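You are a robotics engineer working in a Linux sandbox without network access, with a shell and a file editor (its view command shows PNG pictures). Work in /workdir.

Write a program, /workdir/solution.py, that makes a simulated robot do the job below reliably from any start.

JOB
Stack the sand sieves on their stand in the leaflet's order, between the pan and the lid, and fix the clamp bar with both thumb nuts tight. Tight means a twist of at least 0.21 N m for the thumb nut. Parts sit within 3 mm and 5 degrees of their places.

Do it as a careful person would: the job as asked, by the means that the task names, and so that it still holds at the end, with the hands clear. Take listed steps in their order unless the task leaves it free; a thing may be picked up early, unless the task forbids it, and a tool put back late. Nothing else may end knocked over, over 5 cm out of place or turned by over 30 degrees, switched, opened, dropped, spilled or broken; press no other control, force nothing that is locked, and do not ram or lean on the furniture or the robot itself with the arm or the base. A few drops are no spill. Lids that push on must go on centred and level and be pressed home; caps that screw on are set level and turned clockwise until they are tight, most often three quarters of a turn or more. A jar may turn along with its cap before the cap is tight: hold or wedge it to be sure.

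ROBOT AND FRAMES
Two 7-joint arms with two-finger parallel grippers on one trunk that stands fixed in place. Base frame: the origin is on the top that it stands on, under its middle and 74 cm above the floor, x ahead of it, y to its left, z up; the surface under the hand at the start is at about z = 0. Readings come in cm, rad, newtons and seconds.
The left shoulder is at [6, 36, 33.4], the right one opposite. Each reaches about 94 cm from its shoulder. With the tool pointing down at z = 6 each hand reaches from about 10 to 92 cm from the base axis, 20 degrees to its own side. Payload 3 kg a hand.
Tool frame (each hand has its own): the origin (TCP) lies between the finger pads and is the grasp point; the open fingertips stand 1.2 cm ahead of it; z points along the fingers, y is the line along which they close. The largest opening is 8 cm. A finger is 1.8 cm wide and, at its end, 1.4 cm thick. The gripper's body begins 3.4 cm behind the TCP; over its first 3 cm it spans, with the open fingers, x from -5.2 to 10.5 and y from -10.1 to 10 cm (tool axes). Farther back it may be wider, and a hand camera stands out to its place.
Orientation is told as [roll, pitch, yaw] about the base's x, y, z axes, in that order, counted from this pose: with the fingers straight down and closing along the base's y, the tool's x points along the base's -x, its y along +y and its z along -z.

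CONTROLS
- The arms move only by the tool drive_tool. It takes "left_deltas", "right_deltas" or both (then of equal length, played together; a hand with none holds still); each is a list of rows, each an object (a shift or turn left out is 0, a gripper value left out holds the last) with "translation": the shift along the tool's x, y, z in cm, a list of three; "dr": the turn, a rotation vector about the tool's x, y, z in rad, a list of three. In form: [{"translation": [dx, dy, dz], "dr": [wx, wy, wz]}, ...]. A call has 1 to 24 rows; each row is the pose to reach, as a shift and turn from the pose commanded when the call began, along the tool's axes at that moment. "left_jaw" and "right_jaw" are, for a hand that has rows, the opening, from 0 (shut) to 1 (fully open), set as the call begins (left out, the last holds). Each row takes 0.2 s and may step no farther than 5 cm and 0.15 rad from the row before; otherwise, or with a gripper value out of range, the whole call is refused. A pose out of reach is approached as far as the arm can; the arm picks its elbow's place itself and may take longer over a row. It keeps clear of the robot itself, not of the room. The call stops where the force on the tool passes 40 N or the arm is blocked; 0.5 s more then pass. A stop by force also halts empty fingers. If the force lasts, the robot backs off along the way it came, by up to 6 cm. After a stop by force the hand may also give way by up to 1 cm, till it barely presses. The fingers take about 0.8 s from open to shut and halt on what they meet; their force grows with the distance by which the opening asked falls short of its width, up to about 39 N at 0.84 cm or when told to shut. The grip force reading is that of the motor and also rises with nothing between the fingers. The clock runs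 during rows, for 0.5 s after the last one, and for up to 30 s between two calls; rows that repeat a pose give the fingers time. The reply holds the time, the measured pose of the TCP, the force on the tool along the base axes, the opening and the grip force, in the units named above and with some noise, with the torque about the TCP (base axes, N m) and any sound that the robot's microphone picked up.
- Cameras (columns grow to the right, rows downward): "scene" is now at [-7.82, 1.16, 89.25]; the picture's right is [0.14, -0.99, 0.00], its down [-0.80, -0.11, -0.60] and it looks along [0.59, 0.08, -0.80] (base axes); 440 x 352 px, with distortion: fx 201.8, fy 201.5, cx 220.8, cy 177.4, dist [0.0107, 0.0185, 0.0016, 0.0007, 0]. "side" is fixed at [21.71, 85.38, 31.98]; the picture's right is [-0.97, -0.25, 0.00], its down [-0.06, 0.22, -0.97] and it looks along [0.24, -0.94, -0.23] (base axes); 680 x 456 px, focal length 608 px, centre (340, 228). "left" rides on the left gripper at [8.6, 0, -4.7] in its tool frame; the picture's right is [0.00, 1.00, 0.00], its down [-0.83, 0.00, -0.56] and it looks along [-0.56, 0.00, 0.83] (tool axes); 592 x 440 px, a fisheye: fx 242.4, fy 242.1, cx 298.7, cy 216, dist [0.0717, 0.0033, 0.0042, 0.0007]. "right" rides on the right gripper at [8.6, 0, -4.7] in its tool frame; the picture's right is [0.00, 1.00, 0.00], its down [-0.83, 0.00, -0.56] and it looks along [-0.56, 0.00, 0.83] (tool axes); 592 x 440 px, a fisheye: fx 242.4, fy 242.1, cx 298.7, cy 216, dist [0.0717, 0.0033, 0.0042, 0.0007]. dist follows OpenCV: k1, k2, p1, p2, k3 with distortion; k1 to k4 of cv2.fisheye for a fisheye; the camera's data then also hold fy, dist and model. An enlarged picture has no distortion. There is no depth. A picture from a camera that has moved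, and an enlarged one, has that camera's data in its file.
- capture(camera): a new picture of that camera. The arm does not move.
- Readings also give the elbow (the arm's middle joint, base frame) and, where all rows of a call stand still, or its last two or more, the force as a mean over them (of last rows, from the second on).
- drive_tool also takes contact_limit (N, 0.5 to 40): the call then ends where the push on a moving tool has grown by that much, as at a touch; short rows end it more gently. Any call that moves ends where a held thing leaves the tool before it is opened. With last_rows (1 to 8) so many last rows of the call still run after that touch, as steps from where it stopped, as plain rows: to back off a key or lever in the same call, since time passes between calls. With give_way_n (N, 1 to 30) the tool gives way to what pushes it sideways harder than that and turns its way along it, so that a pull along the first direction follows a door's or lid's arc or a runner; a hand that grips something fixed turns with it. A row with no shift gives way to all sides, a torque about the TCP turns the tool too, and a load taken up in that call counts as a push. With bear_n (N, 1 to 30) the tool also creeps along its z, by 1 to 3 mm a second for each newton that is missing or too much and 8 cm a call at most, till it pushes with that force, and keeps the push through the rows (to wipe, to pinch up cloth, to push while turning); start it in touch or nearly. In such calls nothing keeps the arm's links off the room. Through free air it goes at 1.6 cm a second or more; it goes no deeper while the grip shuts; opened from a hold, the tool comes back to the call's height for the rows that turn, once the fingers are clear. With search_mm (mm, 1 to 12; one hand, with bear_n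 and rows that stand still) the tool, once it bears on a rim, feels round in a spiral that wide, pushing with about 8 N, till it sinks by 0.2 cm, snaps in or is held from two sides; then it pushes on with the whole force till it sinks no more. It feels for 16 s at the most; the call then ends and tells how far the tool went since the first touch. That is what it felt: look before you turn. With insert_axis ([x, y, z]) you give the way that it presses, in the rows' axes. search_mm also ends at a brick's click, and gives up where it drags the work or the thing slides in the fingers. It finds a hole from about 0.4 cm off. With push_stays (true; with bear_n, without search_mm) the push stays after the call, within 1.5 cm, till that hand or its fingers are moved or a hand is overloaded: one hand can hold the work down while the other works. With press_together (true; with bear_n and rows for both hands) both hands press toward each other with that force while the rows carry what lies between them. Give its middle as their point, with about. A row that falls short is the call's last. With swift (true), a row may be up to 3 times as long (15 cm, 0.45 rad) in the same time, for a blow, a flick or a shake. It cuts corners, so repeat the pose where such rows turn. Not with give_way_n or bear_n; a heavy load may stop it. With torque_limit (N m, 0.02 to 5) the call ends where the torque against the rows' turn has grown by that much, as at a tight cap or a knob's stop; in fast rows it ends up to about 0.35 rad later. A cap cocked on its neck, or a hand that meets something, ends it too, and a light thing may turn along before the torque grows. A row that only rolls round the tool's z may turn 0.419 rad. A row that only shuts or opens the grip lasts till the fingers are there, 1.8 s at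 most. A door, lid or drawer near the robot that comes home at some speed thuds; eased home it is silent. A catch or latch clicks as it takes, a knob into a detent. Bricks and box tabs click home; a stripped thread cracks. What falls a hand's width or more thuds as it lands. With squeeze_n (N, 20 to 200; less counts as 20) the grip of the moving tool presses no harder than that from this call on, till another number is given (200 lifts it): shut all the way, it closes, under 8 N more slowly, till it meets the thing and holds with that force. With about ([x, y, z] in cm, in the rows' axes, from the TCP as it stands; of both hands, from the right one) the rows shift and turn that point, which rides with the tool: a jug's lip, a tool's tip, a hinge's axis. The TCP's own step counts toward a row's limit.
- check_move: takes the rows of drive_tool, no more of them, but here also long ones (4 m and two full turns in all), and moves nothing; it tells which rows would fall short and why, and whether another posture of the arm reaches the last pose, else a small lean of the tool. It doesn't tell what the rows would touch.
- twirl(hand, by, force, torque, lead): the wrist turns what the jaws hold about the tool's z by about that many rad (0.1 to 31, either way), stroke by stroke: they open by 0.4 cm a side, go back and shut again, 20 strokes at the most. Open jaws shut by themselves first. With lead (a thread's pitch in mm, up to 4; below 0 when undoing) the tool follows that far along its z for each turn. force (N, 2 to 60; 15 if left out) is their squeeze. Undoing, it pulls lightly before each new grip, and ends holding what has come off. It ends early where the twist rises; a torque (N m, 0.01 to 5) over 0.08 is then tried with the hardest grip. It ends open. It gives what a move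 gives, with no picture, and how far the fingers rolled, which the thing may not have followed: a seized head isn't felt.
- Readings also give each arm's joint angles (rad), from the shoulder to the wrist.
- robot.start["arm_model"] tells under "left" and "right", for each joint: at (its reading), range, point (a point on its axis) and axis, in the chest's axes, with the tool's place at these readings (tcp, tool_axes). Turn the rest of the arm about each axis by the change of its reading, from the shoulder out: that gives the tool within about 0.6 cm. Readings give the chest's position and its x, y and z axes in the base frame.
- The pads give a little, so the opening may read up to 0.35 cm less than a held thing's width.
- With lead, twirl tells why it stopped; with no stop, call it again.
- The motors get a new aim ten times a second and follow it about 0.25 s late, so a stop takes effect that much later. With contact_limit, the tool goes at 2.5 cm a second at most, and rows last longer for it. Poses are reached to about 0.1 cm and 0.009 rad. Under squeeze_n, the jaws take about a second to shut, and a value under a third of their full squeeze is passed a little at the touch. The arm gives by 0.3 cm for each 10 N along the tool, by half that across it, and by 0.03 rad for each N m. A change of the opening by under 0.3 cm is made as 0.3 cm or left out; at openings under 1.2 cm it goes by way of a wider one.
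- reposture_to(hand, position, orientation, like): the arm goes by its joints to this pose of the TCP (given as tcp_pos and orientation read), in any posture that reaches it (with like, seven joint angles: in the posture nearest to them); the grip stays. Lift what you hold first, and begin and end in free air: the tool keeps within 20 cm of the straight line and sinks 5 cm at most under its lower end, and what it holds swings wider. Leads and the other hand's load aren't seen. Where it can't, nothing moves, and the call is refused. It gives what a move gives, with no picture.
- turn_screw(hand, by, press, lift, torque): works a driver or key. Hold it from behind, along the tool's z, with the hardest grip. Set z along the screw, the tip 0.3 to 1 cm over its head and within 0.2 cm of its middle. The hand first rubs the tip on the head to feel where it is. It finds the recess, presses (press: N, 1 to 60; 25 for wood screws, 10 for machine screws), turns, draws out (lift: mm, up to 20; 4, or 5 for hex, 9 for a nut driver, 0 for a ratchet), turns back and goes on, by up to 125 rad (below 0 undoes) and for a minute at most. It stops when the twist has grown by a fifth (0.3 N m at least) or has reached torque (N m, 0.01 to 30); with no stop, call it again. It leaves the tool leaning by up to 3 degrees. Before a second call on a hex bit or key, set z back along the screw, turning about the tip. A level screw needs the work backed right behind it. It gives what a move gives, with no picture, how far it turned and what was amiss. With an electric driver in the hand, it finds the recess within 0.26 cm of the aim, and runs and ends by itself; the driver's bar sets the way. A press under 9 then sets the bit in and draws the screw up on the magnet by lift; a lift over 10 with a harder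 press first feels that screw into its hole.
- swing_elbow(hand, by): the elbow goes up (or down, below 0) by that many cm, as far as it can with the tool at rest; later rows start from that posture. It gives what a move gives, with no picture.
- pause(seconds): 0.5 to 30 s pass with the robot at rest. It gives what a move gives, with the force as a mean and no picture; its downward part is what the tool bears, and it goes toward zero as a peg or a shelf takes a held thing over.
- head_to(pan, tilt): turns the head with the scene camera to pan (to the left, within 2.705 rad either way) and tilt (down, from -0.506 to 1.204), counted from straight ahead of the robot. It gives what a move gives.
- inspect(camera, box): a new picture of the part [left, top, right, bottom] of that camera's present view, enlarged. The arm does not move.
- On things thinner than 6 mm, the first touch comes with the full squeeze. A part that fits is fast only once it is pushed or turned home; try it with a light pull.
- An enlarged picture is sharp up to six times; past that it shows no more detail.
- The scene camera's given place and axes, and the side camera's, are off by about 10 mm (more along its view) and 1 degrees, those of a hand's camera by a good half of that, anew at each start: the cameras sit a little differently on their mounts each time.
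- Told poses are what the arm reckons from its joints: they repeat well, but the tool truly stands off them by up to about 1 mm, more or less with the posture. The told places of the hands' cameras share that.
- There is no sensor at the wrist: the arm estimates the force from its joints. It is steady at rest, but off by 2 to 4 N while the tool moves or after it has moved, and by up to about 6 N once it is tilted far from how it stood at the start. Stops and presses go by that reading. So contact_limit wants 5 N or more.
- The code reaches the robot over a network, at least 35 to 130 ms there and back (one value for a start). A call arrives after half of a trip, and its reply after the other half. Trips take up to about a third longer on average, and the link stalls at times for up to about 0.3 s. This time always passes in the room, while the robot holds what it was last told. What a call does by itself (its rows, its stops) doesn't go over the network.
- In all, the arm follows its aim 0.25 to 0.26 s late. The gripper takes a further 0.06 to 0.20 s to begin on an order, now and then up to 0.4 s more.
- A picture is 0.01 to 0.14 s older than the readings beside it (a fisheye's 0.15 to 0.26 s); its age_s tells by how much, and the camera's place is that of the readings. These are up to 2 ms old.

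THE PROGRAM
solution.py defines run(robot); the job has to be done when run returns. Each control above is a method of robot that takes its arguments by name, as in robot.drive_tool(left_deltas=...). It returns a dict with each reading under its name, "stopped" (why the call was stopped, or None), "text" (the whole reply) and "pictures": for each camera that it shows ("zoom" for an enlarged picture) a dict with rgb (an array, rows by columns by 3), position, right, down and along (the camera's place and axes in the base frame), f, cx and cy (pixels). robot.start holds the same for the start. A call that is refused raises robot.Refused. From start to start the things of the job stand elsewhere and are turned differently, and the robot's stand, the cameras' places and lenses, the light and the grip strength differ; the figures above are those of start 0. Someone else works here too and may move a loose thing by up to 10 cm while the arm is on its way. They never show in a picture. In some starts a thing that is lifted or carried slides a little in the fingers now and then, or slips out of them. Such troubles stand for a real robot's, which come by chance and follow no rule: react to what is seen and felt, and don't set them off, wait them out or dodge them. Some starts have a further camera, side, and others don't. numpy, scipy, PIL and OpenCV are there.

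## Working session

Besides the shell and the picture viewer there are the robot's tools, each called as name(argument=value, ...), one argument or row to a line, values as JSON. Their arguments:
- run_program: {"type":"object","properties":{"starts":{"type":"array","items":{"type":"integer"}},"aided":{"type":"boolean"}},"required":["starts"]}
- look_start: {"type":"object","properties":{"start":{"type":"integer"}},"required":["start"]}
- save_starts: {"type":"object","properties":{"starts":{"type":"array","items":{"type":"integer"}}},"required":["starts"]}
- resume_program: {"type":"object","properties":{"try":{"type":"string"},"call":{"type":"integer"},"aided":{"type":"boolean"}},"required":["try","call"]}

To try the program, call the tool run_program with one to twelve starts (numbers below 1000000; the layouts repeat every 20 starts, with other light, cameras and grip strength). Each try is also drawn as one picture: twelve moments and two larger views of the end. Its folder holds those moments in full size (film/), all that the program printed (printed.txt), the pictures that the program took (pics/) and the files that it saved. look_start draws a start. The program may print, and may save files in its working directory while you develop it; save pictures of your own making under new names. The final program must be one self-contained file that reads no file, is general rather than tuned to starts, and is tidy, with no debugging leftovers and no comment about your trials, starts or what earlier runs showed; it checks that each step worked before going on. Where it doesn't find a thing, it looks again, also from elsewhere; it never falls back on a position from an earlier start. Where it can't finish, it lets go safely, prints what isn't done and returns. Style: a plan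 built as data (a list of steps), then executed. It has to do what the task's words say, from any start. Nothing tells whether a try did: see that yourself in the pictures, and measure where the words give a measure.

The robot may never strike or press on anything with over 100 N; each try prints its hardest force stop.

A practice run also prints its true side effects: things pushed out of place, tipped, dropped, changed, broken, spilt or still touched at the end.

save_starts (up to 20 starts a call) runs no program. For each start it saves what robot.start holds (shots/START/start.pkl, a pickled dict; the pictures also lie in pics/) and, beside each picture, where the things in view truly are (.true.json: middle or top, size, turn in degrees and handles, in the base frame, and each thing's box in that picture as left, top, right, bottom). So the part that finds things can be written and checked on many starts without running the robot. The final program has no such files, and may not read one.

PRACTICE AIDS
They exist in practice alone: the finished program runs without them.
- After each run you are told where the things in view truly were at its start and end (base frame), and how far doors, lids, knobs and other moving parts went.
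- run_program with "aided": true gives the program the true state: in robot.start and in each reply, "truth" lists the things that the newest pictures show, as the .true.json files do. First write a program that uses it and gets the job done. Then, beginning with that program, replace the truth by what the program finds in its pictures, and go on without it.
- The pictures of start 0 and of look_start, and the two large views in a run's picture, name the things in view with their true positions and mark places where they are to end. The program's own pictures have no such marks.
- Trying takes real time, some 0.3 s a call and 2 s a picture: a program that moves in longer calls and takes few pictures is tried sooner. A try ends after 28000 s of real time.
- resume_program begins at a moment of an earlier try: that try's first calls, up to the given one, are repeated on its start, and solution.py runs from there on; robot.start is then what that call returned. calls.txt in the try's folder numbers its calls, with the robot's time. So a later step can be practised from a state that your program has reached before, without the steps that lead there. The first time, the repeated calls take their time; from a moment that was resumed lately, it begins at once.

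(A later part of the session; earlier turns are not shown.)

```bash
cd /workdir && cat src/c_vision.py
```

```text
# ---------------------------------------------------------------- seeing

WIDE_REACHES, FINE_REACHES = (0.5, 0.35, 0.25, 0.15, 0.1, 0.08), (0.12, 0.08, 0.06, 0.06)


class View:
    """A picture with its camera. The mount corrects the camera's told place (3) and axes (3)."""

    def __init__(self, picture, mount=np.zeros(6)):
        left, _, right = np.linalg.svd(np.array([picture["right"], picture["down"], picture["along"]]).T)
        self.told = pose(picture["position"], left @ right)
        self.focal = np.array([picture["f"], picture.get("fy", picture["f"])])
        self.centre = np.array([picture["cx"], picture["cy"]])
        self.fisheye = picture["dist"] if picture.get("model") == "fisheye" else None
        self.image = cv2.GaussianBlur(picture["rgb"].astype(np.float32), (0, 0), 0.7)
        self.size = np.array(self.image.shape[1::-1])
        self.camera = None
        self.remount(mount)

    def remount(self, mount):
        self.camera = self.told @ pose(mount[:3], turn(mount[3:]))
        return self

    def project(self, points):
        ray = (points - self.camera[:3, 3]) @ self.camera[:3, :3]
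        if self.fisheye is None:
            return ray[..., :2] / np.maximum(ray[..., 2:], 0.1) * self.focal + self.centre
        side = np.hypot(ray[..., 0], ray[..., 1]) + 1e-9
        angle = np.arctan2(side, ray[..., 2])
        bent = angle * np.polyval([*self.fisheye[::-1], 1], angle ** 2)
        return ray[..., :2] * (bent / side)[..., None] * self.focal + self.centre

    def shows(self, pixels, border=3):
        inside = np.all((pixels > border) & (pixels < self.size - border), -1)
        if self.fisheye is not None:
            inside &= np.linalg.norm((pixels - self.centre) / self.focal, axis=-1) < 1.15
        return inside

    def sample(self, pixels):
        pixels = np.atleast_2d(np.clip(pixels, -9, 9999) - 0.5).astype(np.float32)
        grid = pixels if pixels.ndim == 3 else pixels[None]
        colours = cv2.remap(self.image, grid, None, cv2.INTER_LINEAR, borderMode=cv2.BORDER_REPLICATE)
        return colours.reshape(*pixels.shape[:-1], 3)

    def colours(self, points):
        return self.sample(self.project(points))

    def from_above(self, middle, half, z, cell):
        """The level plane at z as a picture (x down the rows, y along them), and what of it is in view."""
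        steps = np.arange(-round(half / cell), round(half / cell) + 1) * cell
        x, y = np.meshgrid(middle[0] + steps, middle[1] + steps, indexing="ij")
        pixels = self.project(np.dstack([x, y, np.full_like(x, z)]))
        return self.sample(pixels), self.shows(pixels), np.dstack([x, y])


def hue_and_saturation(colours):
    hsv = cv2.cvtColor(np.float32(colours).reshape(1, -1, 3) / 255, cv2.COLOR_RGB2HSV)
    return hsv[0, :, 0].reshape(np.shape(colours)[:-1]), hsv[0, :, 1].reshape(np.shape(colours)[:-1])


def hiding(posts):
    """A test for which points a view can't see for upright cylinders, each given as (x, y, radius, bottom, top)."""
    def hidden(view, points):
        sight = view.camera[:3, 3] - points
        behind = np.zeros(len(points), bool)
        for x, y, radius, bottom, top in posts:
            nearest = np.sum(([x, y] - points[:, :2]) * sight[:, :2], 1) / np.sum(sight[:, :2] ** 2, 1)
            low, high = (np.clip((z - points[:, 2]) / sight[:, 2], 0, 1) for z in (bottom, top))
            passing = points[:, :2] + np.clip(nearest, low, high)[:, None] * sight[:, :2]
            behind |= (np.linalg.norm(passing - [x, y], axis=1) < radius) & (high > 0)
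        return behind

    return hidden


class EdgeTrace:
    """The edges that a picture shows within reach of where a model expects them."""

    def __init__(self, view, edges, place, tint, reach, hidden=None):
        points, normals = carry(place, edges[:, :3]), edges[:, 3:6] @ place[:3, :3].T
        pixels = view.project(points)
        along = view.project(points + 0.01 * np.cross(place[:3, 2], normals)) - pixels
        across = np.c_[along[:, 1], -along[:, 0]] / (np.linalg.norm(along, axis=1)[:, None] + 1e-12)
        across *= np.sign(np.sum((view.project(points + 0.01 * normals) - pixels) * across, 1))[:, None]
        self.scale = np.median(np.linalg.norm(along, axis=1)) / 0.01
        span = int(np.clip(reach * self.scale, 2, 60))
        offsets = np.arange(-span - 1.5, span + 1.6, 0.5)
        colours = view.sample(pixels[:, None] + offsets[None, :, None] * across[:, None])
        profile, change, offsets = colours @ np.float32(tint), colours[:, :-2] - colours[:, 2:], offsets[1:-1]
        drop = np.where(np.abs(edges[:, [6]]) < 1, np.abs(change).max(2), change @ np.float32(tint) * edges[:, [6]])
        peaks = (drop[:, 1:-1] >= drop[:, :-2]) & (drop[:, 1:-1] > drop[:, 2:])
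        best = np.argmax(peaks * drop[:, 1:-1] * np.exp(-(offsets[1:-1] / span) ** 2), 1) + 1
        before, peak, after = (drop[np.arange(len(best)), best + k] for k in (-1, 0, 1))
        between = np.clip(0.5 * (before - after) / np.minimum(before - 2 * peak + after, -1e-6), -1, 1)
        facing = np.sum(normals * (view.camera[:3, 3] - points), 1) > 0
        self.expected = view.shows(pixels, span) & (facing | (edges[:, 7] == 0))
        if hidden is not None:
            self.expected &= ~hidden(view, points)
        self.found = self.expected & (peak > 0.8 + 0.015 * np.abs(profile).mean(1)) & peaks.any(1)
        self.view, self.points, self.across = view, edges[self.found, :3], across[self.found]
        self.pixels = (pixels + (offsets[best] + between / 2)[:, None] * across)[self.found]

    def misses(self, place):
        """How far the model's edges lie off the picture's, in pixels."""
        return np.sum((self.view.project(carry(place, self.points)) - self.pixels) * self.across, 1)

    def agreement(self, place):
        close = np.abs(self.misses(place)) < max(0.7, 0.035 * self.scale)
        return close.sum() / max(self.expected.sum(), 0.3 * len(self.expected))


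def settle(misses, values, spread, tolerance):
    """Robust least squares, drawn to zero values with the given spreads."""
    for _ in range(4):
        now = misses(values)
        slopes = np.array([(misses(values + 1e-5 * e) - now) / 1e-5 for e in np.eye(len(values))]).T
        weights = 1 / (tolerance ** 2 + now ** 2)
        normal = slopes.T @ (slopes * weights[:, None]) + np.diag(spread ** -2.0)
        values = values - np.linalg.solve(normal, slopes.T @ (weights * now) + values / spread ** 2)
    return values


def nudged(place, change):
    return pose(place[:3, 3] + change[:3], turn(change[3:]) @ place[:3, :3])


def fit(view, edges, tint, guess, spread, reaches, hidden=None, axes=np.eye(3)):
    """The pose at which the edges match the view, and the share of them that does.

    spread tells how far the pose may differ from the guess, along and about the axes.
    """
    def moved(change):
        return nudged(guess, np.r_[axes @ change[:3], axes @ change[3:]])

    spread, change = np.maximum(spread, 1e-5), np.zeros(6)
    for reach in reaches:
        trace = EdgeTrace(view, edges, moved(change), tint, reach, hidden)
        change = settle(lambda c: trace.misses(moved(c)), change, spread, max(0.5, 0.2 * reach * trace.scale))
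    return moved(change), trace.agreement(moved(change))


def spot(view, edges, tint, middle, half, z, yaws=(0.0,), count=1, cell=0.1):
    """The best matches of a level model with its origin at z, in a square: (score, pose), best first."""
    edges = edges[edges[:, 6] != 0]
    margin = int(np.linalg.norm(edges[:, :2], axis=1).max() / cell) + 2
    scores = 0
    for height in np.unique(edges[:, 2]):
        colours, shown, places = view.from_above(middle, half + margin * cell, z + height, cell)
        shade = cv2.GaussianBlur(colours @ np.float32(tint), (0, 0), 0.8)
        slopes = np.array(np.gradient(shade))
        slopes *= shown / (np.hypot(*slopes) + 0.7 + 0.025 * colours.mean(2))
        layer = []
        for yaw in yaws:
            rows, turned = edges[edges[:, 2] == height], turn(UP * yaw)[:2, :2].T
            kernel = np.zeros((2 * margin + 1, 2 * margin + 1, 2), np.float32)
            cells = np.round(rows[:, :2] @ turned / cell).astype(int) + margin
            np.add.at(kernel, tuple(cells.T), -rows[:, [6]] * rows[:, 3:5] @ turned)
            layer.append(sum(cv2.filter2D(np.float32(slopes[k]), -1, kernel[..., k]) for k in (0, 1)))
        scores = scores + np.array(layer)[:, margin:-margin, margin:-margin] / len(edges)
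    best, places = scores.max(0), places[margin:-margin, margin:-margin]
    matches = []
    for _ in range(count):
        i, j = np.unravel_index(best.argmax(), best.shape)
        matches.append((best[i, j], level([*places[i, j], z], yaws[scores[:, i, j].argmax()])))
        best[np.linalg.norm(places - places[i, j], axis=2) < 2.0] = -1
    return matches


def looks_like(view, kind, place, vivid=0.3):
    """Whether the colours at a pose are those of this kind of part. Glare may pale a level face, so walls count too."""
    def colours(*rings):
        return view.colours(carry(place, np.vstack([circle(*ring)[:, :3] for ring in rings])))

    def median(*ring):
        return np.median(colours(ring), 0)

    if kind is BAR:
        face = np.median(view.colours(carry(place, oblong(5, -0.6, 0.6)[:, :3])), 0)
        return np.ptp(face) < 12 + 0.15 * face.max() and face.max() < 170
    if kind is LID:
        disc = median(2.3, -1.85)
        return hue_and_saturation(disc)[1] < 0.25 and median(0.5, -0.3).mean() < 0.65 * disc.mean()
    if kind is PAN:
        return (hue_and_saturation(median(2.57))[1] < 0.25 and median(0.5).mean() > 0.4 * median(2.57).mean()
                and not any(looks_like(view, sieve, place) for sieve in SIEVES.values()))
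    rings = [(0.95, -0.3)] if kind is NUT else [(2.57, -0.3), (2.42, -0.9), (2.75, -0.9)]
    hue, saturation = hue_and_saturation(colours(*rings))
    return np.mean((saturation > vivid) & (np.abs(wrap(hue - kind.hue, 360)) < 18)) > 0.3


def candidates(view, kind, middle, half, z, count):
    """Poses in a square where a part of this kind may lie, the likeliest first."""
    yaws = np.radians(np.arange(0, 180, 2)) if kind is BAR else (0.0,)
    matches = spot(view, kind.edges, kind.tint, middle, half, z, yaws, count, 0.1 if half < 8 else 0.15)
    return [place for score, place in matches if score > 0.12]


def hiding_part(kind, place, posts):
    knob = [(*place[:2, 3], 0.85, place[2, 3] - 2, place[2, 3] - 0.5)] if kind is LID else []
    return hiding([*posts, *knob])


def find_part(view, kind, guess, half, posts=()):
    """The pose of a part that lies within so many cm of the guess, or None."""
    spread = np.array([0.5, 0.5, 0.5, 0.04, 0.04, 0.05 if kind is BAR else 0])
    guesses = [guess]
    for place in candidates(view, kind, guess[:2, 3], half, guess[2, 3], 3):
        yaw = wrap(yaw_of(place) - yaw_of(guess), np.pi) if kind is BAR else 0
        guesses.append(level(place[:3, 3], yaw_of(guess) + yaw))
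    fits = [fit(view, kind.edges, kind.tint, place, spread, WIDE_REACHES, hiding_part(kind, place, posts))
            for place in guesses]
    fits = [(place, agreement) for place, agreement in fits if agreement > 0.5 and looks_like(view, kind, place)]
    if not fits:
        return None
    place = max(fits, key=lambda match: match[1])[0]
    finer, agreement = fit(view, kind.fine_edges, kind.tint, place, spread, FINE_REACHES, hiding_part(kind, place, posts))
    return finer if agreement > 0.7 else place


def find_held(view, kind, tool, in_hand, posts):
    """The pose of a part between the pads, where it may have slid or swivelled, or None."""
    spread = np.array([0.5, 0.1, 0.5, 0.003, 0.1, 0.01 if kind is BAR else 0])

    def match(x, z, pitch, reaches):
        guess = tool @ pose([x, 0, z], turn([0, pitch, 0])) @ in_hand
        return fit(view, kind.fine_edges, kind.tint, guess, spread, reaches, hiding_part(kind, guess, posts), tool[:3, :3])

    place, agreement = match(0, 0, 0, FINE_REACHES)
    if agreement < 0.7:
        slides = product((-0.6, -0.3, 0, 0.3, 0.6), (0, 0.3, 0.6, 0.9), (-0.15, 0, 0.15))
        place, agreement = max((match(*slide, (0.25, *FINE_REACHES)) for slide in slides), key=lambda m: m[1])
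    return place if agreement > 0.6 else None


def rod_posts(stand):
    return [(*carry(stand, [side * ROD_OFFSET, 0, 0])[:2], ROD_RADIUS + 0.08, 0, STUD_TOP) for side in (-1, 1)]


def fit_stand(view, guess, posts, rise, reaches):
    return fit(view, STAND_EDGES, GREY, guess, np.array([0.5, 0.5, rise, 0, 0, 0.05]), reaches,
               hiding([*posts, *rod_posts(guess)]))


def find_stand(view, middle, half, stack_top=0.0):
    """The stand's pose (x along its rods) and the share of its edges that match."""
    best = (None, 0.0)
    for _, ring in spot(view, RING[:48] if stack_top else RING, GREY, middle, half, 0.0, count=4, cell=0.12):
        scores, yaws = [], np.radians(np.arange(0, 360, 2))
        for yaw in yaws:
            sides = [view.colours(carry(level(ring[:3, 3], yaw), STAND_EDGES[:, :3] + k * STAND_EDGES[:, 3:6] * STAND_EDGES[:, [6]]))
                     for k in (-0.15, 0.15)]
            scores.append(np.tanh(np.log((sides[0].sum(1) + 9) / (sides[1].sum(1) + 9))).mean())
        guess = level(ring[:3, 3], yaws[np.argmax(scores)])
        stack = [(*ring[:2, 3], 2.8, 0, stack_top)] if stack_top else []
        best = max(best, fit_stand(view, guess, stack, 0.5, (0.35, 0.25, 0.15, 0.1)), key=lambda m: m[1])
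    return best


def find_stud(view, guess):
    """The middle of a stud's top near the guess and at its height, or None."""
    steps = np.arange(-4, 5) * 0.15
    fits = [fit(view, STUD_EDGES, GREY, level(guess + [x, y, 0]), np.array([0.3, 0.3, 0, 0, 0, 0]), FINE_REACHES)
            for x, y in product(steps, steps)]
    place, agreement = max(fits, key=lambda match: match[1])
    return place[:3, 3] if agreement > 0.82 else None


def crossing(sightings, height):
    """The point nearest to lines of sight, each given as (camera, point), that lies at about that height."""
    normal, pull = np.diag([0, 0, 0.02]), UP * 0.02 * height
    for camera, point in sightings:
        across = np.eye(3) - np.outer(unit(point - camera), unit(point - camera))
        normal, pull = normal + across, pull + across @ point
    return np.linalg.solve(normal, pull)


def label_heading(view, place):
    """Where a sieve's two labels face (to within a half turn), and whether an end of one was in view."""
    towards = view.camera[:3, 3] - place[:3, 3]
    facing = np.arctan2(towards[1], towards[0])
    angles = facing + np.radians(np.arange(-56, 56.1, 0.5))
    wall = np.array([[place[:3, 3] + 2.76 * bearing(a) - UP * depth for a in angles]
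                     for depth in np.linspace(0.6, 1.3, 8)])
    paper = 1 - np.percentile(hue_and_saturation(view.colours(wall))[1], 25, axis=0)
    steps = np.convolve(paper, np.r_[np.ones(7), 0, -np.ones(7)] / 7, "valid")
    headings = np.radians(np.arange(0, 180, 0.5))
    scores = sum(-side * np.interp(wrap(headings + side * LABEL_HALF_ANGLE - facing, np.pi), angles[7:-7] - facing,
                                   steps, 0, 0) for side in (-1, 1))
    seen = scores.max() > 0.25 and np.hypot(*towards[:2]) > PAN.radius + 0.2 * towards[2]
    return (headings[scores.argmax()] if seen else facing + np.pi / 2), seen


def table_reach(view, outward, least):
    """How far the table reaches in a direction, told by where its colour ends; the least where that doesn't show."""
    out, along = np.meshgrid(np.arange(least - 1, 100, 0.5), np.arange(-20, 20.1, 1), indexing="ij")
    sideways = np.cross(UP, outward)
    pixels = view.project(out[..., None] * outward + (along + view.camera[:3, 3] @ sideways)[..., None] * sideways)
    colours, shown = view.sample(pixels), view.shows(pixels)
    warmth = (colours[..., 0] - colours[..., 2]) / (colours.sum(2) + 30)
    steps = np.sort((warmth[:-4] - warmth[4:]) * (shown[:-4] & shown[4:]), 1)[:, 13:].mean(1)
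    return out[2 + steps.argmax(), 0] if steps.max() > 0.03 else least


def find_leaflet(view):
    """The middle of the leaflet's lower edge, with x pointing behind it, and how well it matched."""
    cell, reach = 0.25, 100
    colours, shown, places = view.from_above((50, 0), 55, 0.2, cell)
    saturation = hue_and_saturation(colours)[1]
    paper = np.float32((saturation < 0.25) & (colours.mean(2) > 0.55 * np.median(colours.mean(2)[shown])) & shown)
    paper[places[..., 0] < 35] = 0
    x, y = (np.mgrid[-reach:reach + 1, -reach:reach + 1] * cell)
    best = (None, -1.0)
    for yaw in np.radians(np.arange(-30, 30.1, 1)):
        behind, aside = x * np.cos(yaw) + y * np.sin(yaw), np.abs(y * np.cos(yaw) - x * np.sin(yaw))
        strip = (behind > 0) & (behind < 0.8)
        sheet, ends = strip & (aside < LEAFLET_HALF), strip & (np.abs(aside - LEAFLET_HALF - 1.5) < 1.5)
        table = (behind < 0) & (behind > -0.8) & (aside < LEAFLET_HALF)
        scores = cv2.filter2D(paper, -1, np.float32(1.0 * sheet - ends - table) / sheet.sum())
        if scores.max() > best[1]:
            best = (level([*places[np.unravel_index(scores.argmax(), scores.shape)], 0], yaw), scores.max())
    return best


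def on_leaflet(leaflet, to_right, upward):
    return carry(leaflet, np.stack([upward * np.sin(LEAFLET_LEAN), -to_right, upward * np.cos(LEAFLET_LEAN)], -1))


def read_leaflet(view, leaflet):
    """The sieves' colours in the order of the leaflet's steps, or None where they can't be made out."""
    order, patch = [], np.mgrid[-2:2.01:0.1, -1.6:1.61:0.1]
    for to_right, upward in LEAFLET_SIEVE_CELLS:
        hue, saturation = hue_and_saturation(view.colours(on_leaflet(leaflet, to_right + patch[0], upward + patch[1])))
        shares = {name: np.mean((np.abs(wrap(hue - HUES[name], 360)) < 24) & (saturation > 0.45)) for name in HUES}
        order.append(max(shares, key=shares.get))
        if shares[order[-1]] < 0.25:
            return None
    return order if len(set(order)) == len(SIEVES) else None
```

```bash
cd /workdir && cat src/d_motion.py src/e_arm.py
```

```text
# ---------------------------------------------------------------- planning the arms' moves

HAND_SPHERES = np.array([(0, y, -6.5, 3.0) for y in (-7.2, -3.6, 0, 3.6, 7.2)]
                        + [(8.6, 0, -5.4, 2.2), (5.5, 0, -6.0, 2.2), (-3.2, 0, -7.0, 2.0), (0, 0, -12.5, 4.8),
                           (0, -4.2, -0.3, 1.5), (0, 4.2, -0.3, 1.5)])
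COLUMN_RADIUS, COLUMN_TOP, MAST_RADIUS = 10.0, 30.0, 8.0


def turns(axis, angles):
    """The rotation matrices about one axis by an array of angles."""
    skew, angles = np.cross(np.eye(3), axis), np.asarray(angles)[..., None, None]
    return np.eye(3) + np.sin(angles) * skew + (1 - np.cos(angles)) * (skew @ skew)


def angle_about(axis, start, end):
    along = (start @ axis) * (end @ axis)
    return np.arctan2(np.cross(start, end) @ axis, np.sum(start * end, -1) - along)


def two_turns(outer, inner, start, end):
    """The two pairs of angles about crossing axes that take start to end; NaN where there are none."""
    cosine, normal = outer @ inner, np.cross(outer, inner)
    u = (end @ outer - cosine * (start @ inner)) / (1 - cosine ** 2)
    v = (start @ inner - cosine * (end @ outer)) / (1 - cosine ** 2)
    rest = (np.sum(start * start, -1) - u * u - v * v - 2 * u * v * cosine) / (normal @ normal)
    rest = np.sqrt(np.where(rest >= 0, rest, np.nan))
    halfway = [u[:, None] * outer + v[:, None] * inner + side * rest[:, None] * normal for side in (1, -1)]
    return [(angle_about(outer, middle, end), angle_about(inner, start, middle)) for middle in halfway]


class Chain:
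    """The joints of an arm. Its methods take arrays of postures, seven angles each."""

    def __init__(self, model, chest):
        self.rest = np.array(model["at"])
        self.low, self.high = np.array(model["range"]).T
        self.points = carry(chest, model["point"])
        self.axes = np.array([unit(chest[:3, :3] @ axis) for axis in model["axis"]])
        self.rest_tool = chest @ pose(model["tcp"], np.array(model["tool_axes"]).T)
        self.shoulder, self.elbow, self.wrist = self.points[[0, 3, 4]]
        forearm = self.axes[4] * (self.axes[4] @ (self.elbow - self.wrist))
        self.arm_spheres = [(2, (self.shoulder + self.points[2]) / 2, 7.5), (2, self.points[2], 7.0),
                            *[(2, self.elbow + side * 5.5 * self.axes[3], 6.0) for side in (-1, 1)],
                            *[(3, self.wrist + share * forearm, 7.0) for share in (1, 0.66, 0.33, 0)],
                            *[(4, self.wrist + side * 7.5 * self.axes[5], 5.0) for side in (-1, 1)],
                            (6, carry(self.rest_tool, [0, 0, -21]), 5.5)]

    def links(self, joints):
        """How each link has moved from where it was at rest."""
        moved = [np.eye(4)]
        for k in range(7):
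            step = np.zeros((*np.shape(joints)[:-1], 4, 4))
            step[..., :3, :3], step[..., 3, 3] = turns(self.axes[k], joints[..., k] - self.rest[k]), 1
            step[..., :3, 3] = self.points[k] - step[..., :3, :3] @ self.points[k]
            moved.append(moved[-1] @ step)
        return moved[1:]

    def tool(self, joints):
        return self.links(joints)[6] @ self.rest_tool

    def spheres(self, joints, load=()):
        """Centres and radii of spheres that fill the arm, the hand and its load."""
        links = self.links(joints)
        spheres = self.arm_spheres + [(6, carry(self.rest_tool, s[:3]), s[3]) for s in [*HAND_SPHERES, *load]]
        centres = [links[k][..., :3, :3] @ centre + links[k][..., :3, 3] for k, centre, _ in spheres]
        return np.stack(centres, -2), np.array([radius for _, _, radius in spheres])

    def postures(self, target):
        """Postures that put the tool at the target, over the whole range of the last joint."""
        axes, last = self.axes, np.arange(self.low[6], self.high[6], 0.02)
        moved = target @ np.linalg.inv(self.rest_tool)
        hand = moved[:3, :3] @ turns(axes[6], self.rest[6] - last)
        inward = self.shoulder - carry(moved, self.points[6]) - hand @ (self.wrist - self.points[6])
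        lower, upper = self.wrist - self.elbow, self.shoulder - self.elbow
        cosine = (lower @ lower + upper @ upper - np.sum(inward ** 2, 1)) / np.sqrt(4 * (lower @ lower) * (upper @ upper))
        bend = angle_about(axes[3], lower, upper)
        fourth = bend - np.sign(bend) * np.arccos(np.where(np.abs(cosine) <= 1, cosine, np.nan))
        found = []
        for fifth, sixth in two_turns(axes[4], axes[5], np.einsum("nji,nj->ni", hand, inward),
                                      turns(axes[3], -fourth) @ upper - lower):
            upper_arm = hand @ turns(axes[5], -sixth) @ turns(axes[4], -fifth) @ turns(axes[3], -fourth)
            for first, second in two_turns(axes[0], axes[1], np.tile(axes[2], (len(last), 1)), upper_arm @ axes[2]):
                third = angle_about(axes[2], axes[1],
                                    turns(axes[1], -second) @ turns(axes[0], -first) @ upper_arm @ axes[1])
                found.append(self.rest + np.c_[first, second, third, fourth, fifth, sixth, last - self.rest[6]])
        middle = (self.low + self.high) / 2
        found = middle + wrap(np.vstack(found) - middle)
        return found[self.margin(found) > 0]

    def margin(self, joints):
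        return np.minimum(joints - self.low, self.high - joints).min(-1)

    def roll_room(self, joints):
        """How far the last joint can roll the tool clockwise."""
        return self.high[6] - joints[6] if self.axes[6] @ self.rest_tool[:3, 2] > 0 else joints[6] - self.low[6]


def gap_to_post(centres, middle, radius, top):
    aside, above = np.linalg.norm(centres[..., :2] - middle[:2], axis=-1) - radius, centres[..., 2] - top
    return np.where((aside > 0) & (above > 0), np.hypot(aside, above), np.maximum(aside, above))


@dataclass
class Room:
    """What an arm has to keep clear of. The floor stays high until the things on the table are known."""
    right: float
    left: float
    front: float
    floor: float = LEAFLET_TOP + 1
    stand: np.ndarray = None
    leaflet: np.ndarray = None
    other_arm: tuple = None

    def clearance(self, chain, joints, load=()):
        centres, radii = chain.spheres(joints, load)
        own_column = gap_to_post(centres, chain.shoulder, COLUMN_RADIUS, COLUMN_TOP)
        own_column[..., :6] = own_column[..., 8:10] = np.inf
        gaps = [centres[..., 2] - self.floor, own_column + 1.0,
                gap_to_post(centres, np.zeros(2), MAST_RADIUS, 100),
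                gap_to_post(centres, chain.shoulder * [1, -1, 1], COLUMN_RADIUS + 5, COLUMN_TOP + 12),
                centres[..., 1] - self.right, self.left - centres[..., 1], self.front - centres[..., 0]]
        if self.stand is not None:
            gaps += [gap_to_post(centres, carry(self.stand, [x, 0, 0]), radius, STUD_TOP)
                     for x, radius in ((-ROD_OFFSET, ROD_RADIUS), (0, PAN.radius), (ROD_OFFSET, ROD_RADIUS))]
        if self.leaflet is not None:
            behind, aside, up = np.moveaxis(carry(np.linalg.inv(self.leaflet), centres), -1, 0)
            front = up * np.sin(LEAFLET_LEAN) - behind * np.cos(LEAFLET_LEAN)
            faces = np.maximum(front, up - LEAFLET_TOP), np.abs(aside) - LEAFLET_HALF
            gaps.append(np.hypot(*np.maximum(faces, 0)) + np.minimum(np.maximum(*faces), 0))
        if self.other_arm is not None:
            gaps += [np.linalg.norm(centres - centre, axis=-1) - radius - 1 for centre, radius in zip(*self.other_arm)]
        return (np.min(gaps, 0) - radii).min(-1)


def plan_posture(chain, room, start, way, load=()):
    """The best posture at the first pose of a way along which the tool is then driven, and its cost.

    Only the first pose has to keep above the floor; a way that ends on the stand may enter it.
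    """
    first = joints = chain.postures(way[0])
    if not len(first):
        return None, np.inf
    ease = np.minimum((chain.margin(first) - 0.05) / 0.2, (room.clearance(chain, first, load) - 0.5) / 3)
    on_stand = room.stand is not None and apart(way[-1], room.stand) < ROD_OFFSET + 1
    close = replace(room, floor=-10, stand=None if on_stand else room.stand)
    for target in way[1:]:
        following = chain.postures(target)
        if not len(following):
            return None, np.inf
        change = np.abs(joints[:, None] - following).max(2)
        joints = following[change.argmin(1)]
        ease = np.min([ease, (chain.margin(joints) - 0.05) / 0.2, (close.clearance(chain, joints) - 0.5) / 3,
                       np.where(change.min(1) < 0.9, 1, -1)], 0)
    awkward = first[:, :5] ** 2 @ [0.05, 0.15, 0.05, 0, 0.05]
    costs = np.where(ease > 0, 1 - np.sqrt(np.clip(ease, 0, 1)) + awkward + 0.03 * np.abs(first - start).sum(1), np.inf)
    return first[costs.argmin()], costs.min()


def plan_route(chain, room, start, goal, load, random):
    """Postures to pass through on a clear way from start to goal, or None."""
    ends = room.clearance(chain, np.array([start, goal]), load)
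    shares = np.linspace(0, 1, 12)[:, None]
    wanted = np.interp(np.arange(36), [0, 6, 29, 35], [min(ends[0], 3), 3, 3, min(ends[1], 3)])

    def judge(vias):
        stops = np.concatenate([np.broadcast_to(start, vias[:, :1].shape), vias,
                                np.broadcast_to(goal, vias[:, :1].shape)], 1)
        path = np.concatenate([stops[:, [k]] * (1 - shares) + stops[:, [k + 1]] * shares for k in range(3)], 1)
        gaps, tool = room.clearance(chain, path, load), chain.tool(path)
        sunk = tool[:, [0, -1], 2, 3].min(1, keepdims=True) - tool[..., 2, 3]
        travel = np.linalg.norm(np.diff(tool[..., :3, 3], axis=1), axis=2).sum(1)
        costs = (np.sum(np.maximum(wanted - gaps, 0) ** 2 + np.maximum(sunk - 1, 0) ** 2, 1) + 0.03 * travel
                 + 0.3 * np.sum(np.diff(stops, axis=1) ** 2, (1, 2)) + 2 * (1 + tool[..., 2, 2]).mean(1))
        return costs, (gaps - wanted).min(1), gaps.min(1)

    straight = np.linspace(start, goal, 4)[1:-1]
    if judge(straight[None])[1][0] > -0.7:
        return [goal]
    for first_spread in (0.3, 0.5, 0.8):
        middle, spread = straight, first_spread
        for _ in range(14):
            tries = np.clip(middle + spread * random.normal(size=(120, 2, 7)), chain.low + 0.07, chain.high - 0.07)
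            best = tries[np.argsort(judge(tries)[0])[:16]]
            middle, spread = best.mean(0), 0.4 * spread + 0.7 * best.std(0)
        if judge(best[:1])[2][0] > min(ends.min() - 0.3, 1.5):
            return [*best[0], goal]
    return None


# ---------------------------------------------------------------- the arms


class Arm:
    """An arm with its hand camera. aim is the pose last commanded, tool the one last read."""

    def __init__(self, robot, side):
        start = robot.start
        self.robot, self.side, self.sign = robot, side, 1 if side == "left" else -1
        self.chain = Chain(start["arm_model"][side], pose(start["chest position"], np.array(start["chest axes"]).T))
        self.read(start)
        self.aim, self.first_tool, self.lens = self.tool, self.tool, View(start["pictures"][side])
        self.mount = np.zeros(6)
        self.held = None
        self.way_out = []
        self.parked = self.at_rest = False

    def read(self, reply):
        def reading(name):
            return np.array(reply[f"{self.side}_{name}"])

        axes = Rotation.from_euler("xyz", reading("orientation")).as_matrix() @ FINGERS_DOWN
        self.tool, self.joints = pose(reading("tcp_pos"), axes), reading("joint angles")
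        self.opening, self.force = float(reading("opening")), reading("force")
        return reply

    def rows_to(self, target, step=3.0):
        shift, twist = carry(np.linalg.inv(self.aim), target[:3, 3]), turn_between(self.aim, target)
        count = int(np.clip(np.ceil(max(np.linalg.norm(shift) / step, np.linalg.norm(twist) / 0.12)), 1, 24))
        return {f"{self.side}_deltas": [{"translation": (shift * k / count).tolist(), "dr": (twist * k / count).tolist()}
                                        for k in range(1, count + 1)]}

    def can_drive(self, target):
        return "fall short" not in self.robot.check_move(**self.rows_to(target))["text"]

    def drive(self, target, step=3.0, **options):
        """Moves the tool straight to the target. Tells why it stopped early, if it did."""
        reply = self.read(self.robot.drive_tool(**self.rows_to(target, step), **options))
        self.parked = self.at_rest = False
        if "out of reach" in reply["text"] and np.linalg.norm((self.tool - target)[:3, 3]) > 0.3:
            self.aim = self.tool
            raise Trouble(f"the {self.side} arm fell short of {target[:3, 3].round(1)}")
        self.aim = self.tool if reply["stopped"] else target
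        return reply["stopped"]

    def glide(self, target, limit=10):
        """Moves the tool straight to the target, where nothing should be in the way."""
        stopped = self.drive(target, **({"contact_limit": limit} if limit else {}))
        if stopped:
            raise Trouble(f"the {self.side} hand stopped at {self.tool[:3, 3].round(1)}: {stopped}")

    def wait(self, seconds=0.5):
        self.read(self.robot.pause(seconds=seconds))
        self.at_rest = True

    def set_jaws(self, width, rows=4):
        still = [{"translation": [0, 0, 0]}] * rows
        self.read(self.robot.drive_tool(**{f"{self.side}_deltas": still, f"{self.side}_jaw": min(width / 8, 1.0)}))

    def grips(self, kind):
        return abs(self.opening - kind.grip_width + 0.1) < 0.45

    def press(self, force, roll=0.0, **options):
        """Bears down with that force, and rolls the tool clockwise as far as asked or as the wrist allows."""
        roll = min(roll, max(0.0, self.chain.roll_room(self.joints) - 0.15))
        rows = [{"dr": [0, 0, angle]} for angle in np.linspace(0, roll, 4 + int(roll / 0.3))[1:]]
        self.read(self.robot.drive_tool(**{f"{self.side}_deltas": rows}, bear_n=force, **options))
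        self.aim, self.at_rest = self.tool, False

    def twirl(self, angle, torque):
        """Screws what is between the jaws; tells whether the twist rose to that torque."""
        reply = self.read(self.robot.twirl(hand=self.side, by=float(np.clip(angle, -30, 30)), torque=torque,
                                           lead=float(np.copysign(10 * THREAD_PITCH, angle))))
        self.aim, self.at_rest = self.tool, False
        return "rose to the torque" in (reply["stopped"] or "")

    def swing(self, joints, target=None, halvings=3):
        """Goes by the joints to a posture, in halves where the tool's path bows or the whole move is refused."""
        path = self.chain.tool(np.linspace(self.joints, joints, 9))[:, :3, 3]
        bow = np.linalg.norm(path - np.linspace(path[0], path[-1], 9), axis=1).max()
        target = self.chain.tool(joints) if target is None else target
        orientation = Rotation.from_matrix(target[:3, :3] @ FINGERS_DOWN).as_euler("xyz")
        reply = None
        if bow < 12 and path[:, 2].min() > path[[0, -1], 2].min() - 3:
            with suppress(self.robot.Refused):
                reply = self.read(self.robot.reposture_to(hand=self.side, position=target[:3, 3].tolist(),
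                                                          orientation=orientation.tolist(), like=joints.tolist()))
        if reply is None and not halvings:
            raise NoRoute(f"the {self.side} arm can't go by its joints to {target[:3, 3].round(1)}")
        if reply is None:
            self.swing((self.joints + joints) / 2, None, halvings - 1)
            return self.swing(joints, target, halvings - 1)
        self.parked = self.at_rest = False
        self.aim = self.tool if reply["stopped"] else target
        if reply["stopped"]:
            raise Trouble(f"the {self.side} arm stopped at {self.tool[:3, 3].round(1)}: {reply['stopped']}")

    def load(self):
        """Spheres in the tool's frame that fill the part that is held."""
        return self.held.kind.spheres() if self.held else ()

    def posts(self):
        """The fingers, as upright cylinders that hide what is behind them."""
        tips = carry(self.tool, [[0, side * (self.opening / 2 + 0.9), 1.2] for side in (-1, 1)])
        return [(x, y, 1.2, z, z + 5) for x, y, z in tips]

    def look(self, middle=None, radius=None):
        """The camera's whole view, or an enlarged one of level circles round one or more points."""
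        if not self.at_rest:
            self.wait()
        if middle is None:
            return View(self.robot.capture(camera=self.side)["pictures"][self.side], self.mount)
        outline = np.vstack([circle(radius, z, count=16)[:, :3] + point
                             for z in (-0.5, 0.5) for point in np.atleast_2d(middle)])
        pixels = self.lens.remount(self.mount).project(carry(self.first_tool @ np.linalg.inv(self.tool), outline))
        corner = np.clip(pixels.min(0), 0, self.lens.size - 40)
        box = [*corner, *np.clip(pixels.max(0), corner + 40, self.lens.size)]
        reply = self.robot.inspect(camera=self.side, box=[int(value) for value in box])
        return View(reply["pictures"]["zoom"], self.mount)


def calibrate(sightings):
    """The camera's mount that makes views of the stand agree, the stand's pose and the share of edges that match.

    For each pose of the hand, sightings holds a list of (view, edges, the stand's pose as that view alone shows it).
    """
    first = at_height(sightings[0][0][2], 0)
    numbers, views, models, alone = zip(*[(number, *seen) for number, group in enumerate(sightings) for seen in group])

    def stand_at(values):
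        return nudged(first, [*values[6:9], 0, 0, values[9]])

    def places(values):
        """The stand as each view should show it, given that the hand stands a little off its told poses."""
        for view in views:
            view.remount(values[:6])
        return [shifted(stand_at(values), values[10:].reshape(-1, 3)[number]) for number in numbers]

    def traces_at(poses):
        return [EdgeTrace(view, edges, place, GREY, 0.08, hiding(rod_posts(place)) if edges is STAND_EDGES else None)
                for view, edges, place in zip(views, models, poses)]

    def misses(values):
        return np.concatenate([trace.misses(place) / trace.scale for trace, place in zip(traces, places(values))])

    spread = np.array([0.8] * 3 + [0.02] * 3 + [3, 3, 0.03, 0.1] + [0.03] * 3 * len(sightings))
    values, traces = np.zeros(len(spread)), traces_at(alone)
    for tolerance in (0.6, 0.1, 0.03):
        values = settle(misses, values, spread, tolerance)
    traces = traces_at(places(values))
    values = settle(misses, values, spread, 0.03)
    shares = [trace.agreement(place) for trace, place, edges in zip(traces, places(values), models) if edges is STAND_EDGES]
    say('  cal', values[:3], np.degrees(values[3:6]), stand_at(values)[:3, 3], values[10:], numbers,
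        np.array([np.sqrt(np.mean((t.misses(p) / t.scale) ** 2)) for t, p in zip(traces, places(values))]))
    return values[:6], stand_at(values), min(shares)
```

```bash
cd /workdir && sed -n 1,300p src/f_job.py
```

```text
# ---------------------------------------------------------------- the job

TRAVEL_FLOOR = 3.8
WALL_MARGIN = 2.5               # a wall may stand at any edge of the table
HOVER = 24.0
JAW_ROOM = 1.8
PASSING_ANGLES = np.radians([-28.5, 28.5, 151.5, 208.5])    # off the line of the rods, at which a hand fits between them
CALIBRATION_VIEWS = [(-100, 0, 0, 24), (-10, 12, 0, 30), (0, -2, 12, 27), (10, 0, 0, 33), (90, 0, 0, 24), (180, 0, 0, 24)]
LOOKOUTS = [(37, 28, 180), (36, 22, 0), (38, 4, 180), (40, 45, 180), (46, 30, 90)]
SEATED, SEATED_TILT = 0.2, np.radians(3.5)
PLAY = 0.05                     # of a part in the rim below it
LEAD_IN = 0.42                  # how far a nut sinks onto its stud before the thread begins
STARTING_ROLL = 2.0
TIGHT, SURELY_TIGHT = 0.28, 0.35                            # N m


class Job:
    def __init__(self, robot):
        self.robot = robot
        self.left, self.right = self.arms = [Arm(robot, side) for side in ("left", "right")]
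        left, right = (View(robot.start["pictures"][arm.side]) for arm in self.arms)
        self.room = Room(right=WALL_MARGIN - table_reach(right, bearing(-np.pi / 2), 50),
                         left=table_reach(left, bearing(np.pi / 2), 50) - WALL_MARGIN,
                         front=min(table_reach(view, bearing(0), 62) for view in (left, right)) - WALL_MARGIN)
        self.parkings = {arm: self.plan_parking(arm) for arm in self.arms}
        self.random = np.random.default_rng(0)
        self.wanted = [PAN, *SIEVES.values(), LID, BAR, NUT, NUT]   # the first is the one in work
        self.stack = []
        self.loose = []
        self.stud_sides = (1, -1)
        self.way_home = None                                        # down to where the part in work has lain

    # ---- getting about

    def other(self, arm):
        return self.right if arm is self.left else self.left

    def busy_arm(self):
        return min(self.right, self.left, key=lambda arm: (arm.held is None, arm.parked))

    def plan_parking(self, arm):
        place = downward((36, np.clip(46 * arm.sign, self.room.right + 17, self.room.left - 17), 50), np.pi)
        return plan_posture(arm.chain, self.room, arm.joints, [place])[0], place

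    def plan_way(self, arm, way, load=None):
        """The posture in which to begin a way, and its cost, with the other arm parked."""
        other = self.other(arm)
        room = replace(self.room, other_arm=other.chain.spheres(self.parkings[other][0]))
        return plan_posture(arm.chain, room, arm.joints, way, arm.load() if load is None else load)

    def back_out(self, arm):
        while arm.way_out:
            arm.glide(arm.way_out[-1], None)
            arm.way_out.pop()

    def swing_to(self, arm, joints, target):
        self.back_out(arm)
        other = self.other(arm)
        room = replace(self.room, other_arm=other.chain.spheres(other.joints, other.load()))
        for _ in range(3):
            route = plan_route(arm.chain, room, arm.joints, joints, arm.load(), self.random)
            if route:
                with suppress(NoRoute):
                    for via in route[:-1]:
                        arm.swing(via)
                    return arm.swing(joints, target)
        raise NoRoute(f"the {arm.side} arm found no clear route to {target[:3, 3].round(1)}")

    def park(self, arm):
        if not arm.parked:
            self.swing_to(arm, *self.parkings[arm])
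            arm.parked = True

    def travel(self, arm, joints, target):
        self.park(self.other(arm))
        self.swing_to(arm, joints, target)

    def visit(self, arm, target):
        """Takes the hand to a pose in free air; tells whether it got there."""
        joints, cost = self.plan_way(arm, [target])
        try:
            if np.isfinite(cost):
                self.travel(arm, joints, target)
        except NoRoute:
            return False
        return np.isfinite(cost)

    def clear_hands(self):
        for arm in self.arms:
            self.back_out(arm)
            if arm.aim[2, 3] < self.room.floor + 8:
                arm.glide(at_height(arm.aim, self.room.floor + 8), None)
        for arm in self.arms:
            self.park(arm)

    # ---- finding things

    def stack_top(self):
        return STAND_TOP + sum(kind.rise for kind in self.stack)

    def nut_seat(self, number):
        return self.room.stand @ pose([self.stud_sides[number] * ROD_OFFSET, 0, self.stack_top() + NUT.rise])

    def seat(self):
        """Where the part in work is to sit."""
        if self.wanted[0] is NUT:
            return self.nut_seat(2 - self.wanted.count(NUT))
        return at_height(self.room.stand, self.stack_top() + self.wanted[0].rise)

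    def search_stand(self):
        arm, known, stack_top = self.busy_arm(), self.room.stand, self.stack and self.stack_top()
        places = [] if known is None else [known @ downward((0, 3 * side, 30), side * np.pi / 2) for side in (-1, 1)]
        places += [downward((x, y * arm.sign, 33), np.radians(heading)) for x, y, heading in
                   [(38, 4, 180), (36, 0, 0), *LOOKOUTS]]
        for place in places:
            if self.visit(arm, place):
                stand, agreement = find_stand(arm.look(), carry(place, [-3, 0, 0]), 24, stack_top)
                if agreement > 0.4:
                    stand, agreement = find_stand(arm.look(carry(stand, 2 * UP), 9), stand[:2, 3], 3, stack_top)
                if agreement > 0.6:
                    yaw = yaw_of(stand) if known is None else yaw_of(known) + wrap(yaw_of(stand) - yaw_of(known), np.pi)
                    self.room.stand, self.room.floor = level([*stand[:2, 3], 0], yaw), TRAVEL_FLOOR
                    return
        raise Trouble("the stand is nowhere to be seen")

    def sight_stand(self, arm):
        """Views of the stand's foot and studs by the camera as told, in the form that calibrate takes."""
        view = arm.look(carry(self.room.stand, 2 * UP), 7.5).remount(np.zeros(6))
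        stand, agreement = find_stand(view, self.room.stand[:2, 3], 3)
        seen = [(view, STAND_EDGES, stand)]
        for side in (-1, 1) if agreement > 0.6 else ():
            guess = carry(stand, [side * ROD_OFFSET, 0, STUD_TOP])
            view = arm.look(guess, 1.5).remount(np.zeros(6))
            stud = find_stud(view, guess)
            if stud is not None:
                seen.append((view, STUD_EDGES + [side * ROD_OFFSET, 0, STUD_TOP, 0, 0, 0, 0, 0], shifted(stand, stud - guess)))
        return seen if agreement > 0.6 else None

    def calibrate_camera(self, side):
        """Finds how a hand's camera sits, from views of the stand all round and from aside."""
        arm = getattr(self, side)
        middle = self.room.stand[:3, 3]
        inward = np.arctan2(*(arm.chain.shoulder - middle)[1::-1])
        places = [downward(middle + turn(UP * inward) @ [nearer, -aside * arm.sign, z], inward + np.radians(heading) * arm.sign)
                  for heading, nearer, aside, z in CALIBRATION_VIEWS]
        sightings = [seen for seen in (self.sight_stand(arm) for place in places if self.visit(arm, place)) if seen]
        mount, stand, agreement = calibrate(sightings) if len(sightings) >= 4 else (None, None, 0)
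        if agreement < 0.6:
            raise Trouble(f"the {arm.side} camera's views of the stand do not agree")
        arm.mount, self.room.stand = mount, at_height(stand, 0)
        self.stud_sides = (1, -1) if carry(np.linalg.inv(stand), self.right.chain.shoulder)[0] > 0 else (-1, 1)

    def study_leaflet(self):
        arm = self.right
        for y in (-6, -22, 10):
            facing = downward((40, y, 36), np.pi) @ pose(axes=turn([0, -0.6, 0]))
            if self.visit(arm, facing):
                view = arm.look()
                leaflet, score = find_leaflet(view)
                order = read_leaflet(view, leaflet) if score > 0.7 else None
                if order:
                    self.room.leaflet, self.wanted[1:1 + len(order)] = leaflet, [SIEVES[colour] for colour in order]
                    return
        raise Trouble("the leaflet could not be read")

    def may_lie_at(self, place):
        behind, aside, _ = carry(np.linalg.inv(self.room.leaflet), place[:3, 3])
        return apart(place, self.room.stand) > 4 and (behind < 0 or abs(aside) > LEAFLET_HALF)

    def look_closely(self, arm, part, margin=1.5):
        """Measures a part anew; tells whether it still lies about where it was."""
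        view = arm.look(part.outline(), part.kind.radius + margin)
        place = find_part(view, part.kind, part.pose, margin, [*arm.posts(), *rod_posts(self.room.stand)])
        if place is not None:
            if part.kind in SIEVES.values():
                heading, seen = label_heading(view, place)
                if seen or not part.label_seen:
                    place, part.label_seen = place @ level((0, 0, 0), heading - np.pi / 2 - yaw_of(place)), seen
                else:
                    place = place @ level((0, 0, 0), yaw_of(part.pose) - yaw_of(place))
            part.pose = place
        return place is not None

    def missing(self):
        return [kind for kind in dict.fromkeys(self.wanted)
                if sum(part.kind is kind for part in self.loose) < self.wanted.count(kind)]

    def survey(self, arm):
        """Notes the missing parts that the camera shows from where it is."""
        whole = arm.look()
        middle = carry(arm.tool, [-3, 0, 0])[:2]
        for kind in self.missing():
            for guess in candidates(whole, kind, middle, min(26, arm.tool[2, 3] + 6), kind.lying_top, 8):
                part = Part(kind, guess)
                if (kind in self.missing() and self.may_lie_at(guess) and looks_like(whole, kind, guess, 0.15)
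                        and self.look_closely(arm, part)
                        and all(apart(part.pose, other.pose) > kind.radius for other in self.loose if other.kind is kind)):
                    self.loose.append(part)

    def search_part(self, kind):
        """Looks for a part from one place after another, beginning on the side where its board lies."""
        first = self.left if kind in SIEVES.values() else self.right
        for (x, y, heading), arm in product(LOOKOUTS, (first, self.other(first))):
            if self.visit(arm, downward((x, y * arm.sign, 28), np.radians(heading) * arm.sign)):
                self.survey(arm)
                if any(part.kind is kind for part in self.loose):
                    return
        raise Trouble(f"the {kind.name} is nowhere to be seen")

    # ---- picking up

    def on_stand(self, place):
        return apart(place, self.room.stand) < ROD_OFFSET + 1 and place[2, 3] > STAND_TOP + 2

    def ways_to_seat(self, seat, kind):
        """The tool's ways down to where a part is to sit."""
        angles = {BAR: (0, np.pi), NUT: np.radians(np.arange(0, 360, 30))}.get(kind, PASSING_ANGLES)
        ends = [downward(seat[:3, 3] - UP * kind.grip_depth, yaw_of(seat) + angle) for angle in angles]
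        rolls = np.linspace(0, STARTING_ROLL, 4) if kind is NUT else [0]
        return [[at_height(end, HOVER), *[end @ level((0, 0, 0), roll) for roll in rolls]] for end in ends]

    def ways_to_grasp(self, arm, part):
        """Ways down to a loose part with room for the fingers, each with a cost."""
        kind, yaw = part.kind, yaw_of(part.pose)
        if self.on_stand(part.pose):
            seat = level(part.pose[:3, 3], yaw if kind is BAR else yaw_of(self.room.stand))
            yield from ((way[:2], 0) for way in self.ways_to_seat(seat, kind))
            return
        if kind is BAR:
            headings = [(yaw, 0), (yaw + np.pi, 0)]
        else:
            labelled = kind in SIEVES.values()
            headings = [(heading, 1.5 * labelled) for heading in np.radians(np.arange(0, 360, 20))]
            headings += [(yaw + angle, 0) for angle in PASSING_ANGLES if labelled]
        outward = (part.pose[:3, 3] - arm.chain.shoulder) * [1, 1, 0]
        for heading, cost in headings:
            grasp = downward(part.pose[:3, 3] - UP * kind.grip_depth, heading)
            fingers = carry(grasp, [[0, side * (kind.grip_width + JAW_ROOM + 1.6) / 2, 0] for side in (-1, 1)])
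            room = min([np.linalg.norm((other.outline()[:, None] - fingers)[..., :2], axis=2).min() - other.kind.radius
                        for other in self.loose if other is not part] + [3])
            if room < 1.2:
                continue
            cost += 0.2 * (3 - room)
            if np.linalg.norm(outward) < 21.5:
                gate = shifted(at_height(grasp, 7.7), 22.5 * unit(outward) - outward)
                yield [gate, at_height(grasp, 6.3), grasp], cost
            else:
                yield [at_height(grasp, 10.5), grasp], cost
                yield [at_height(grasp, 7.7), grasp], cost + 0.2

    def plan_grasp(self, kind):
        """The arm, part, posture and way that serve best to fetch a part of this kind for its seat."""
        options = []
        for arm in self.arms:
            seating = min(self.plan_way(arm, way, kind.spheres())[1] for way in self.ways_to_seat(self.seat(), kind))
            for part in [part for part in self.loose if part.kind is kind and np.isfinite(seating)]:
                stretch = max(0, np.linalg.norm((part.pose[:3, 3] - arm.chain.shoulder)[:2]) - 45) / 20
                for way, cost in self.ways_to_grasp(arm, part):
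                    joints, effort = self.plan_way(arm, way, kind.spheres())
                    options.append((seating + stretch + cost + effort, arm, part, joints, way))
        best = min(options, key=lambda option: option[0], default=[np.inf])
        if not np.isfinite(best[0]):
            raise Trouble(f"no hand can take the {kind.name} from where it lies to its place")
        return best[1:]

    def follow(self, arm, joints, way):
        """Takes the hand along a way, up to its last pose but one."""
        self.travel(arm, joints, way[0])
        for before, above in zip(way, way[1:-1]):
            arm.way_out.append(before)
            arm.glide(above, None)

    def reach_over(self, kind):
        """Brings a hand over a part of this kind and gives the arm, the part and the pose of the grasp."""
        for _ in range(6):
            if not any(part.kind is kind for part in self.loose):
                self.search_part(kind)
            arm, part, joints, way = self.plan_grasp(kind)
            self.follow(arm, joints, way)
            arm.set_jaws(kind.grip_width + JAW_ROOM, 1)
            planned = part.pose
            if not self.look_closely(arm, part):
                self.loose.clear()
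                continue
            twist = 0 if self.on_stand(planned) and kind is not BAR else wrap(yaw_of(part.pose) - yaw_of(planned), np.pi)
            grasp = downward(part.pose[:3, 3] - UP * kind.grip_depth, yaw_of(way[-1]) + twist)
            if kind is BAR:
                grasp = nudged(grasp, np.r_[0, 0, 0, np.cross(UP, part.pose[:3, 2])])
            if apart(part.pose, planned) < 1.0 and abs(twist) < 0.2 and arm.can_drive(grasp):
                if not self.on_stand(planned):
                    self.way_home = [*way[:-1], grasp]
                return arm, part, grasp
        raise Trouble(f"no hand got over the {kind.name}")

    def pick_up(self, kind):
        arm, part, grasp = self.reach_over(kind)
        above = at_height(grasp, arm.aim[2, 3])
        arm.glide(above, None)
        arm.way_out.append(above)
        arm.glide(grasp)
```

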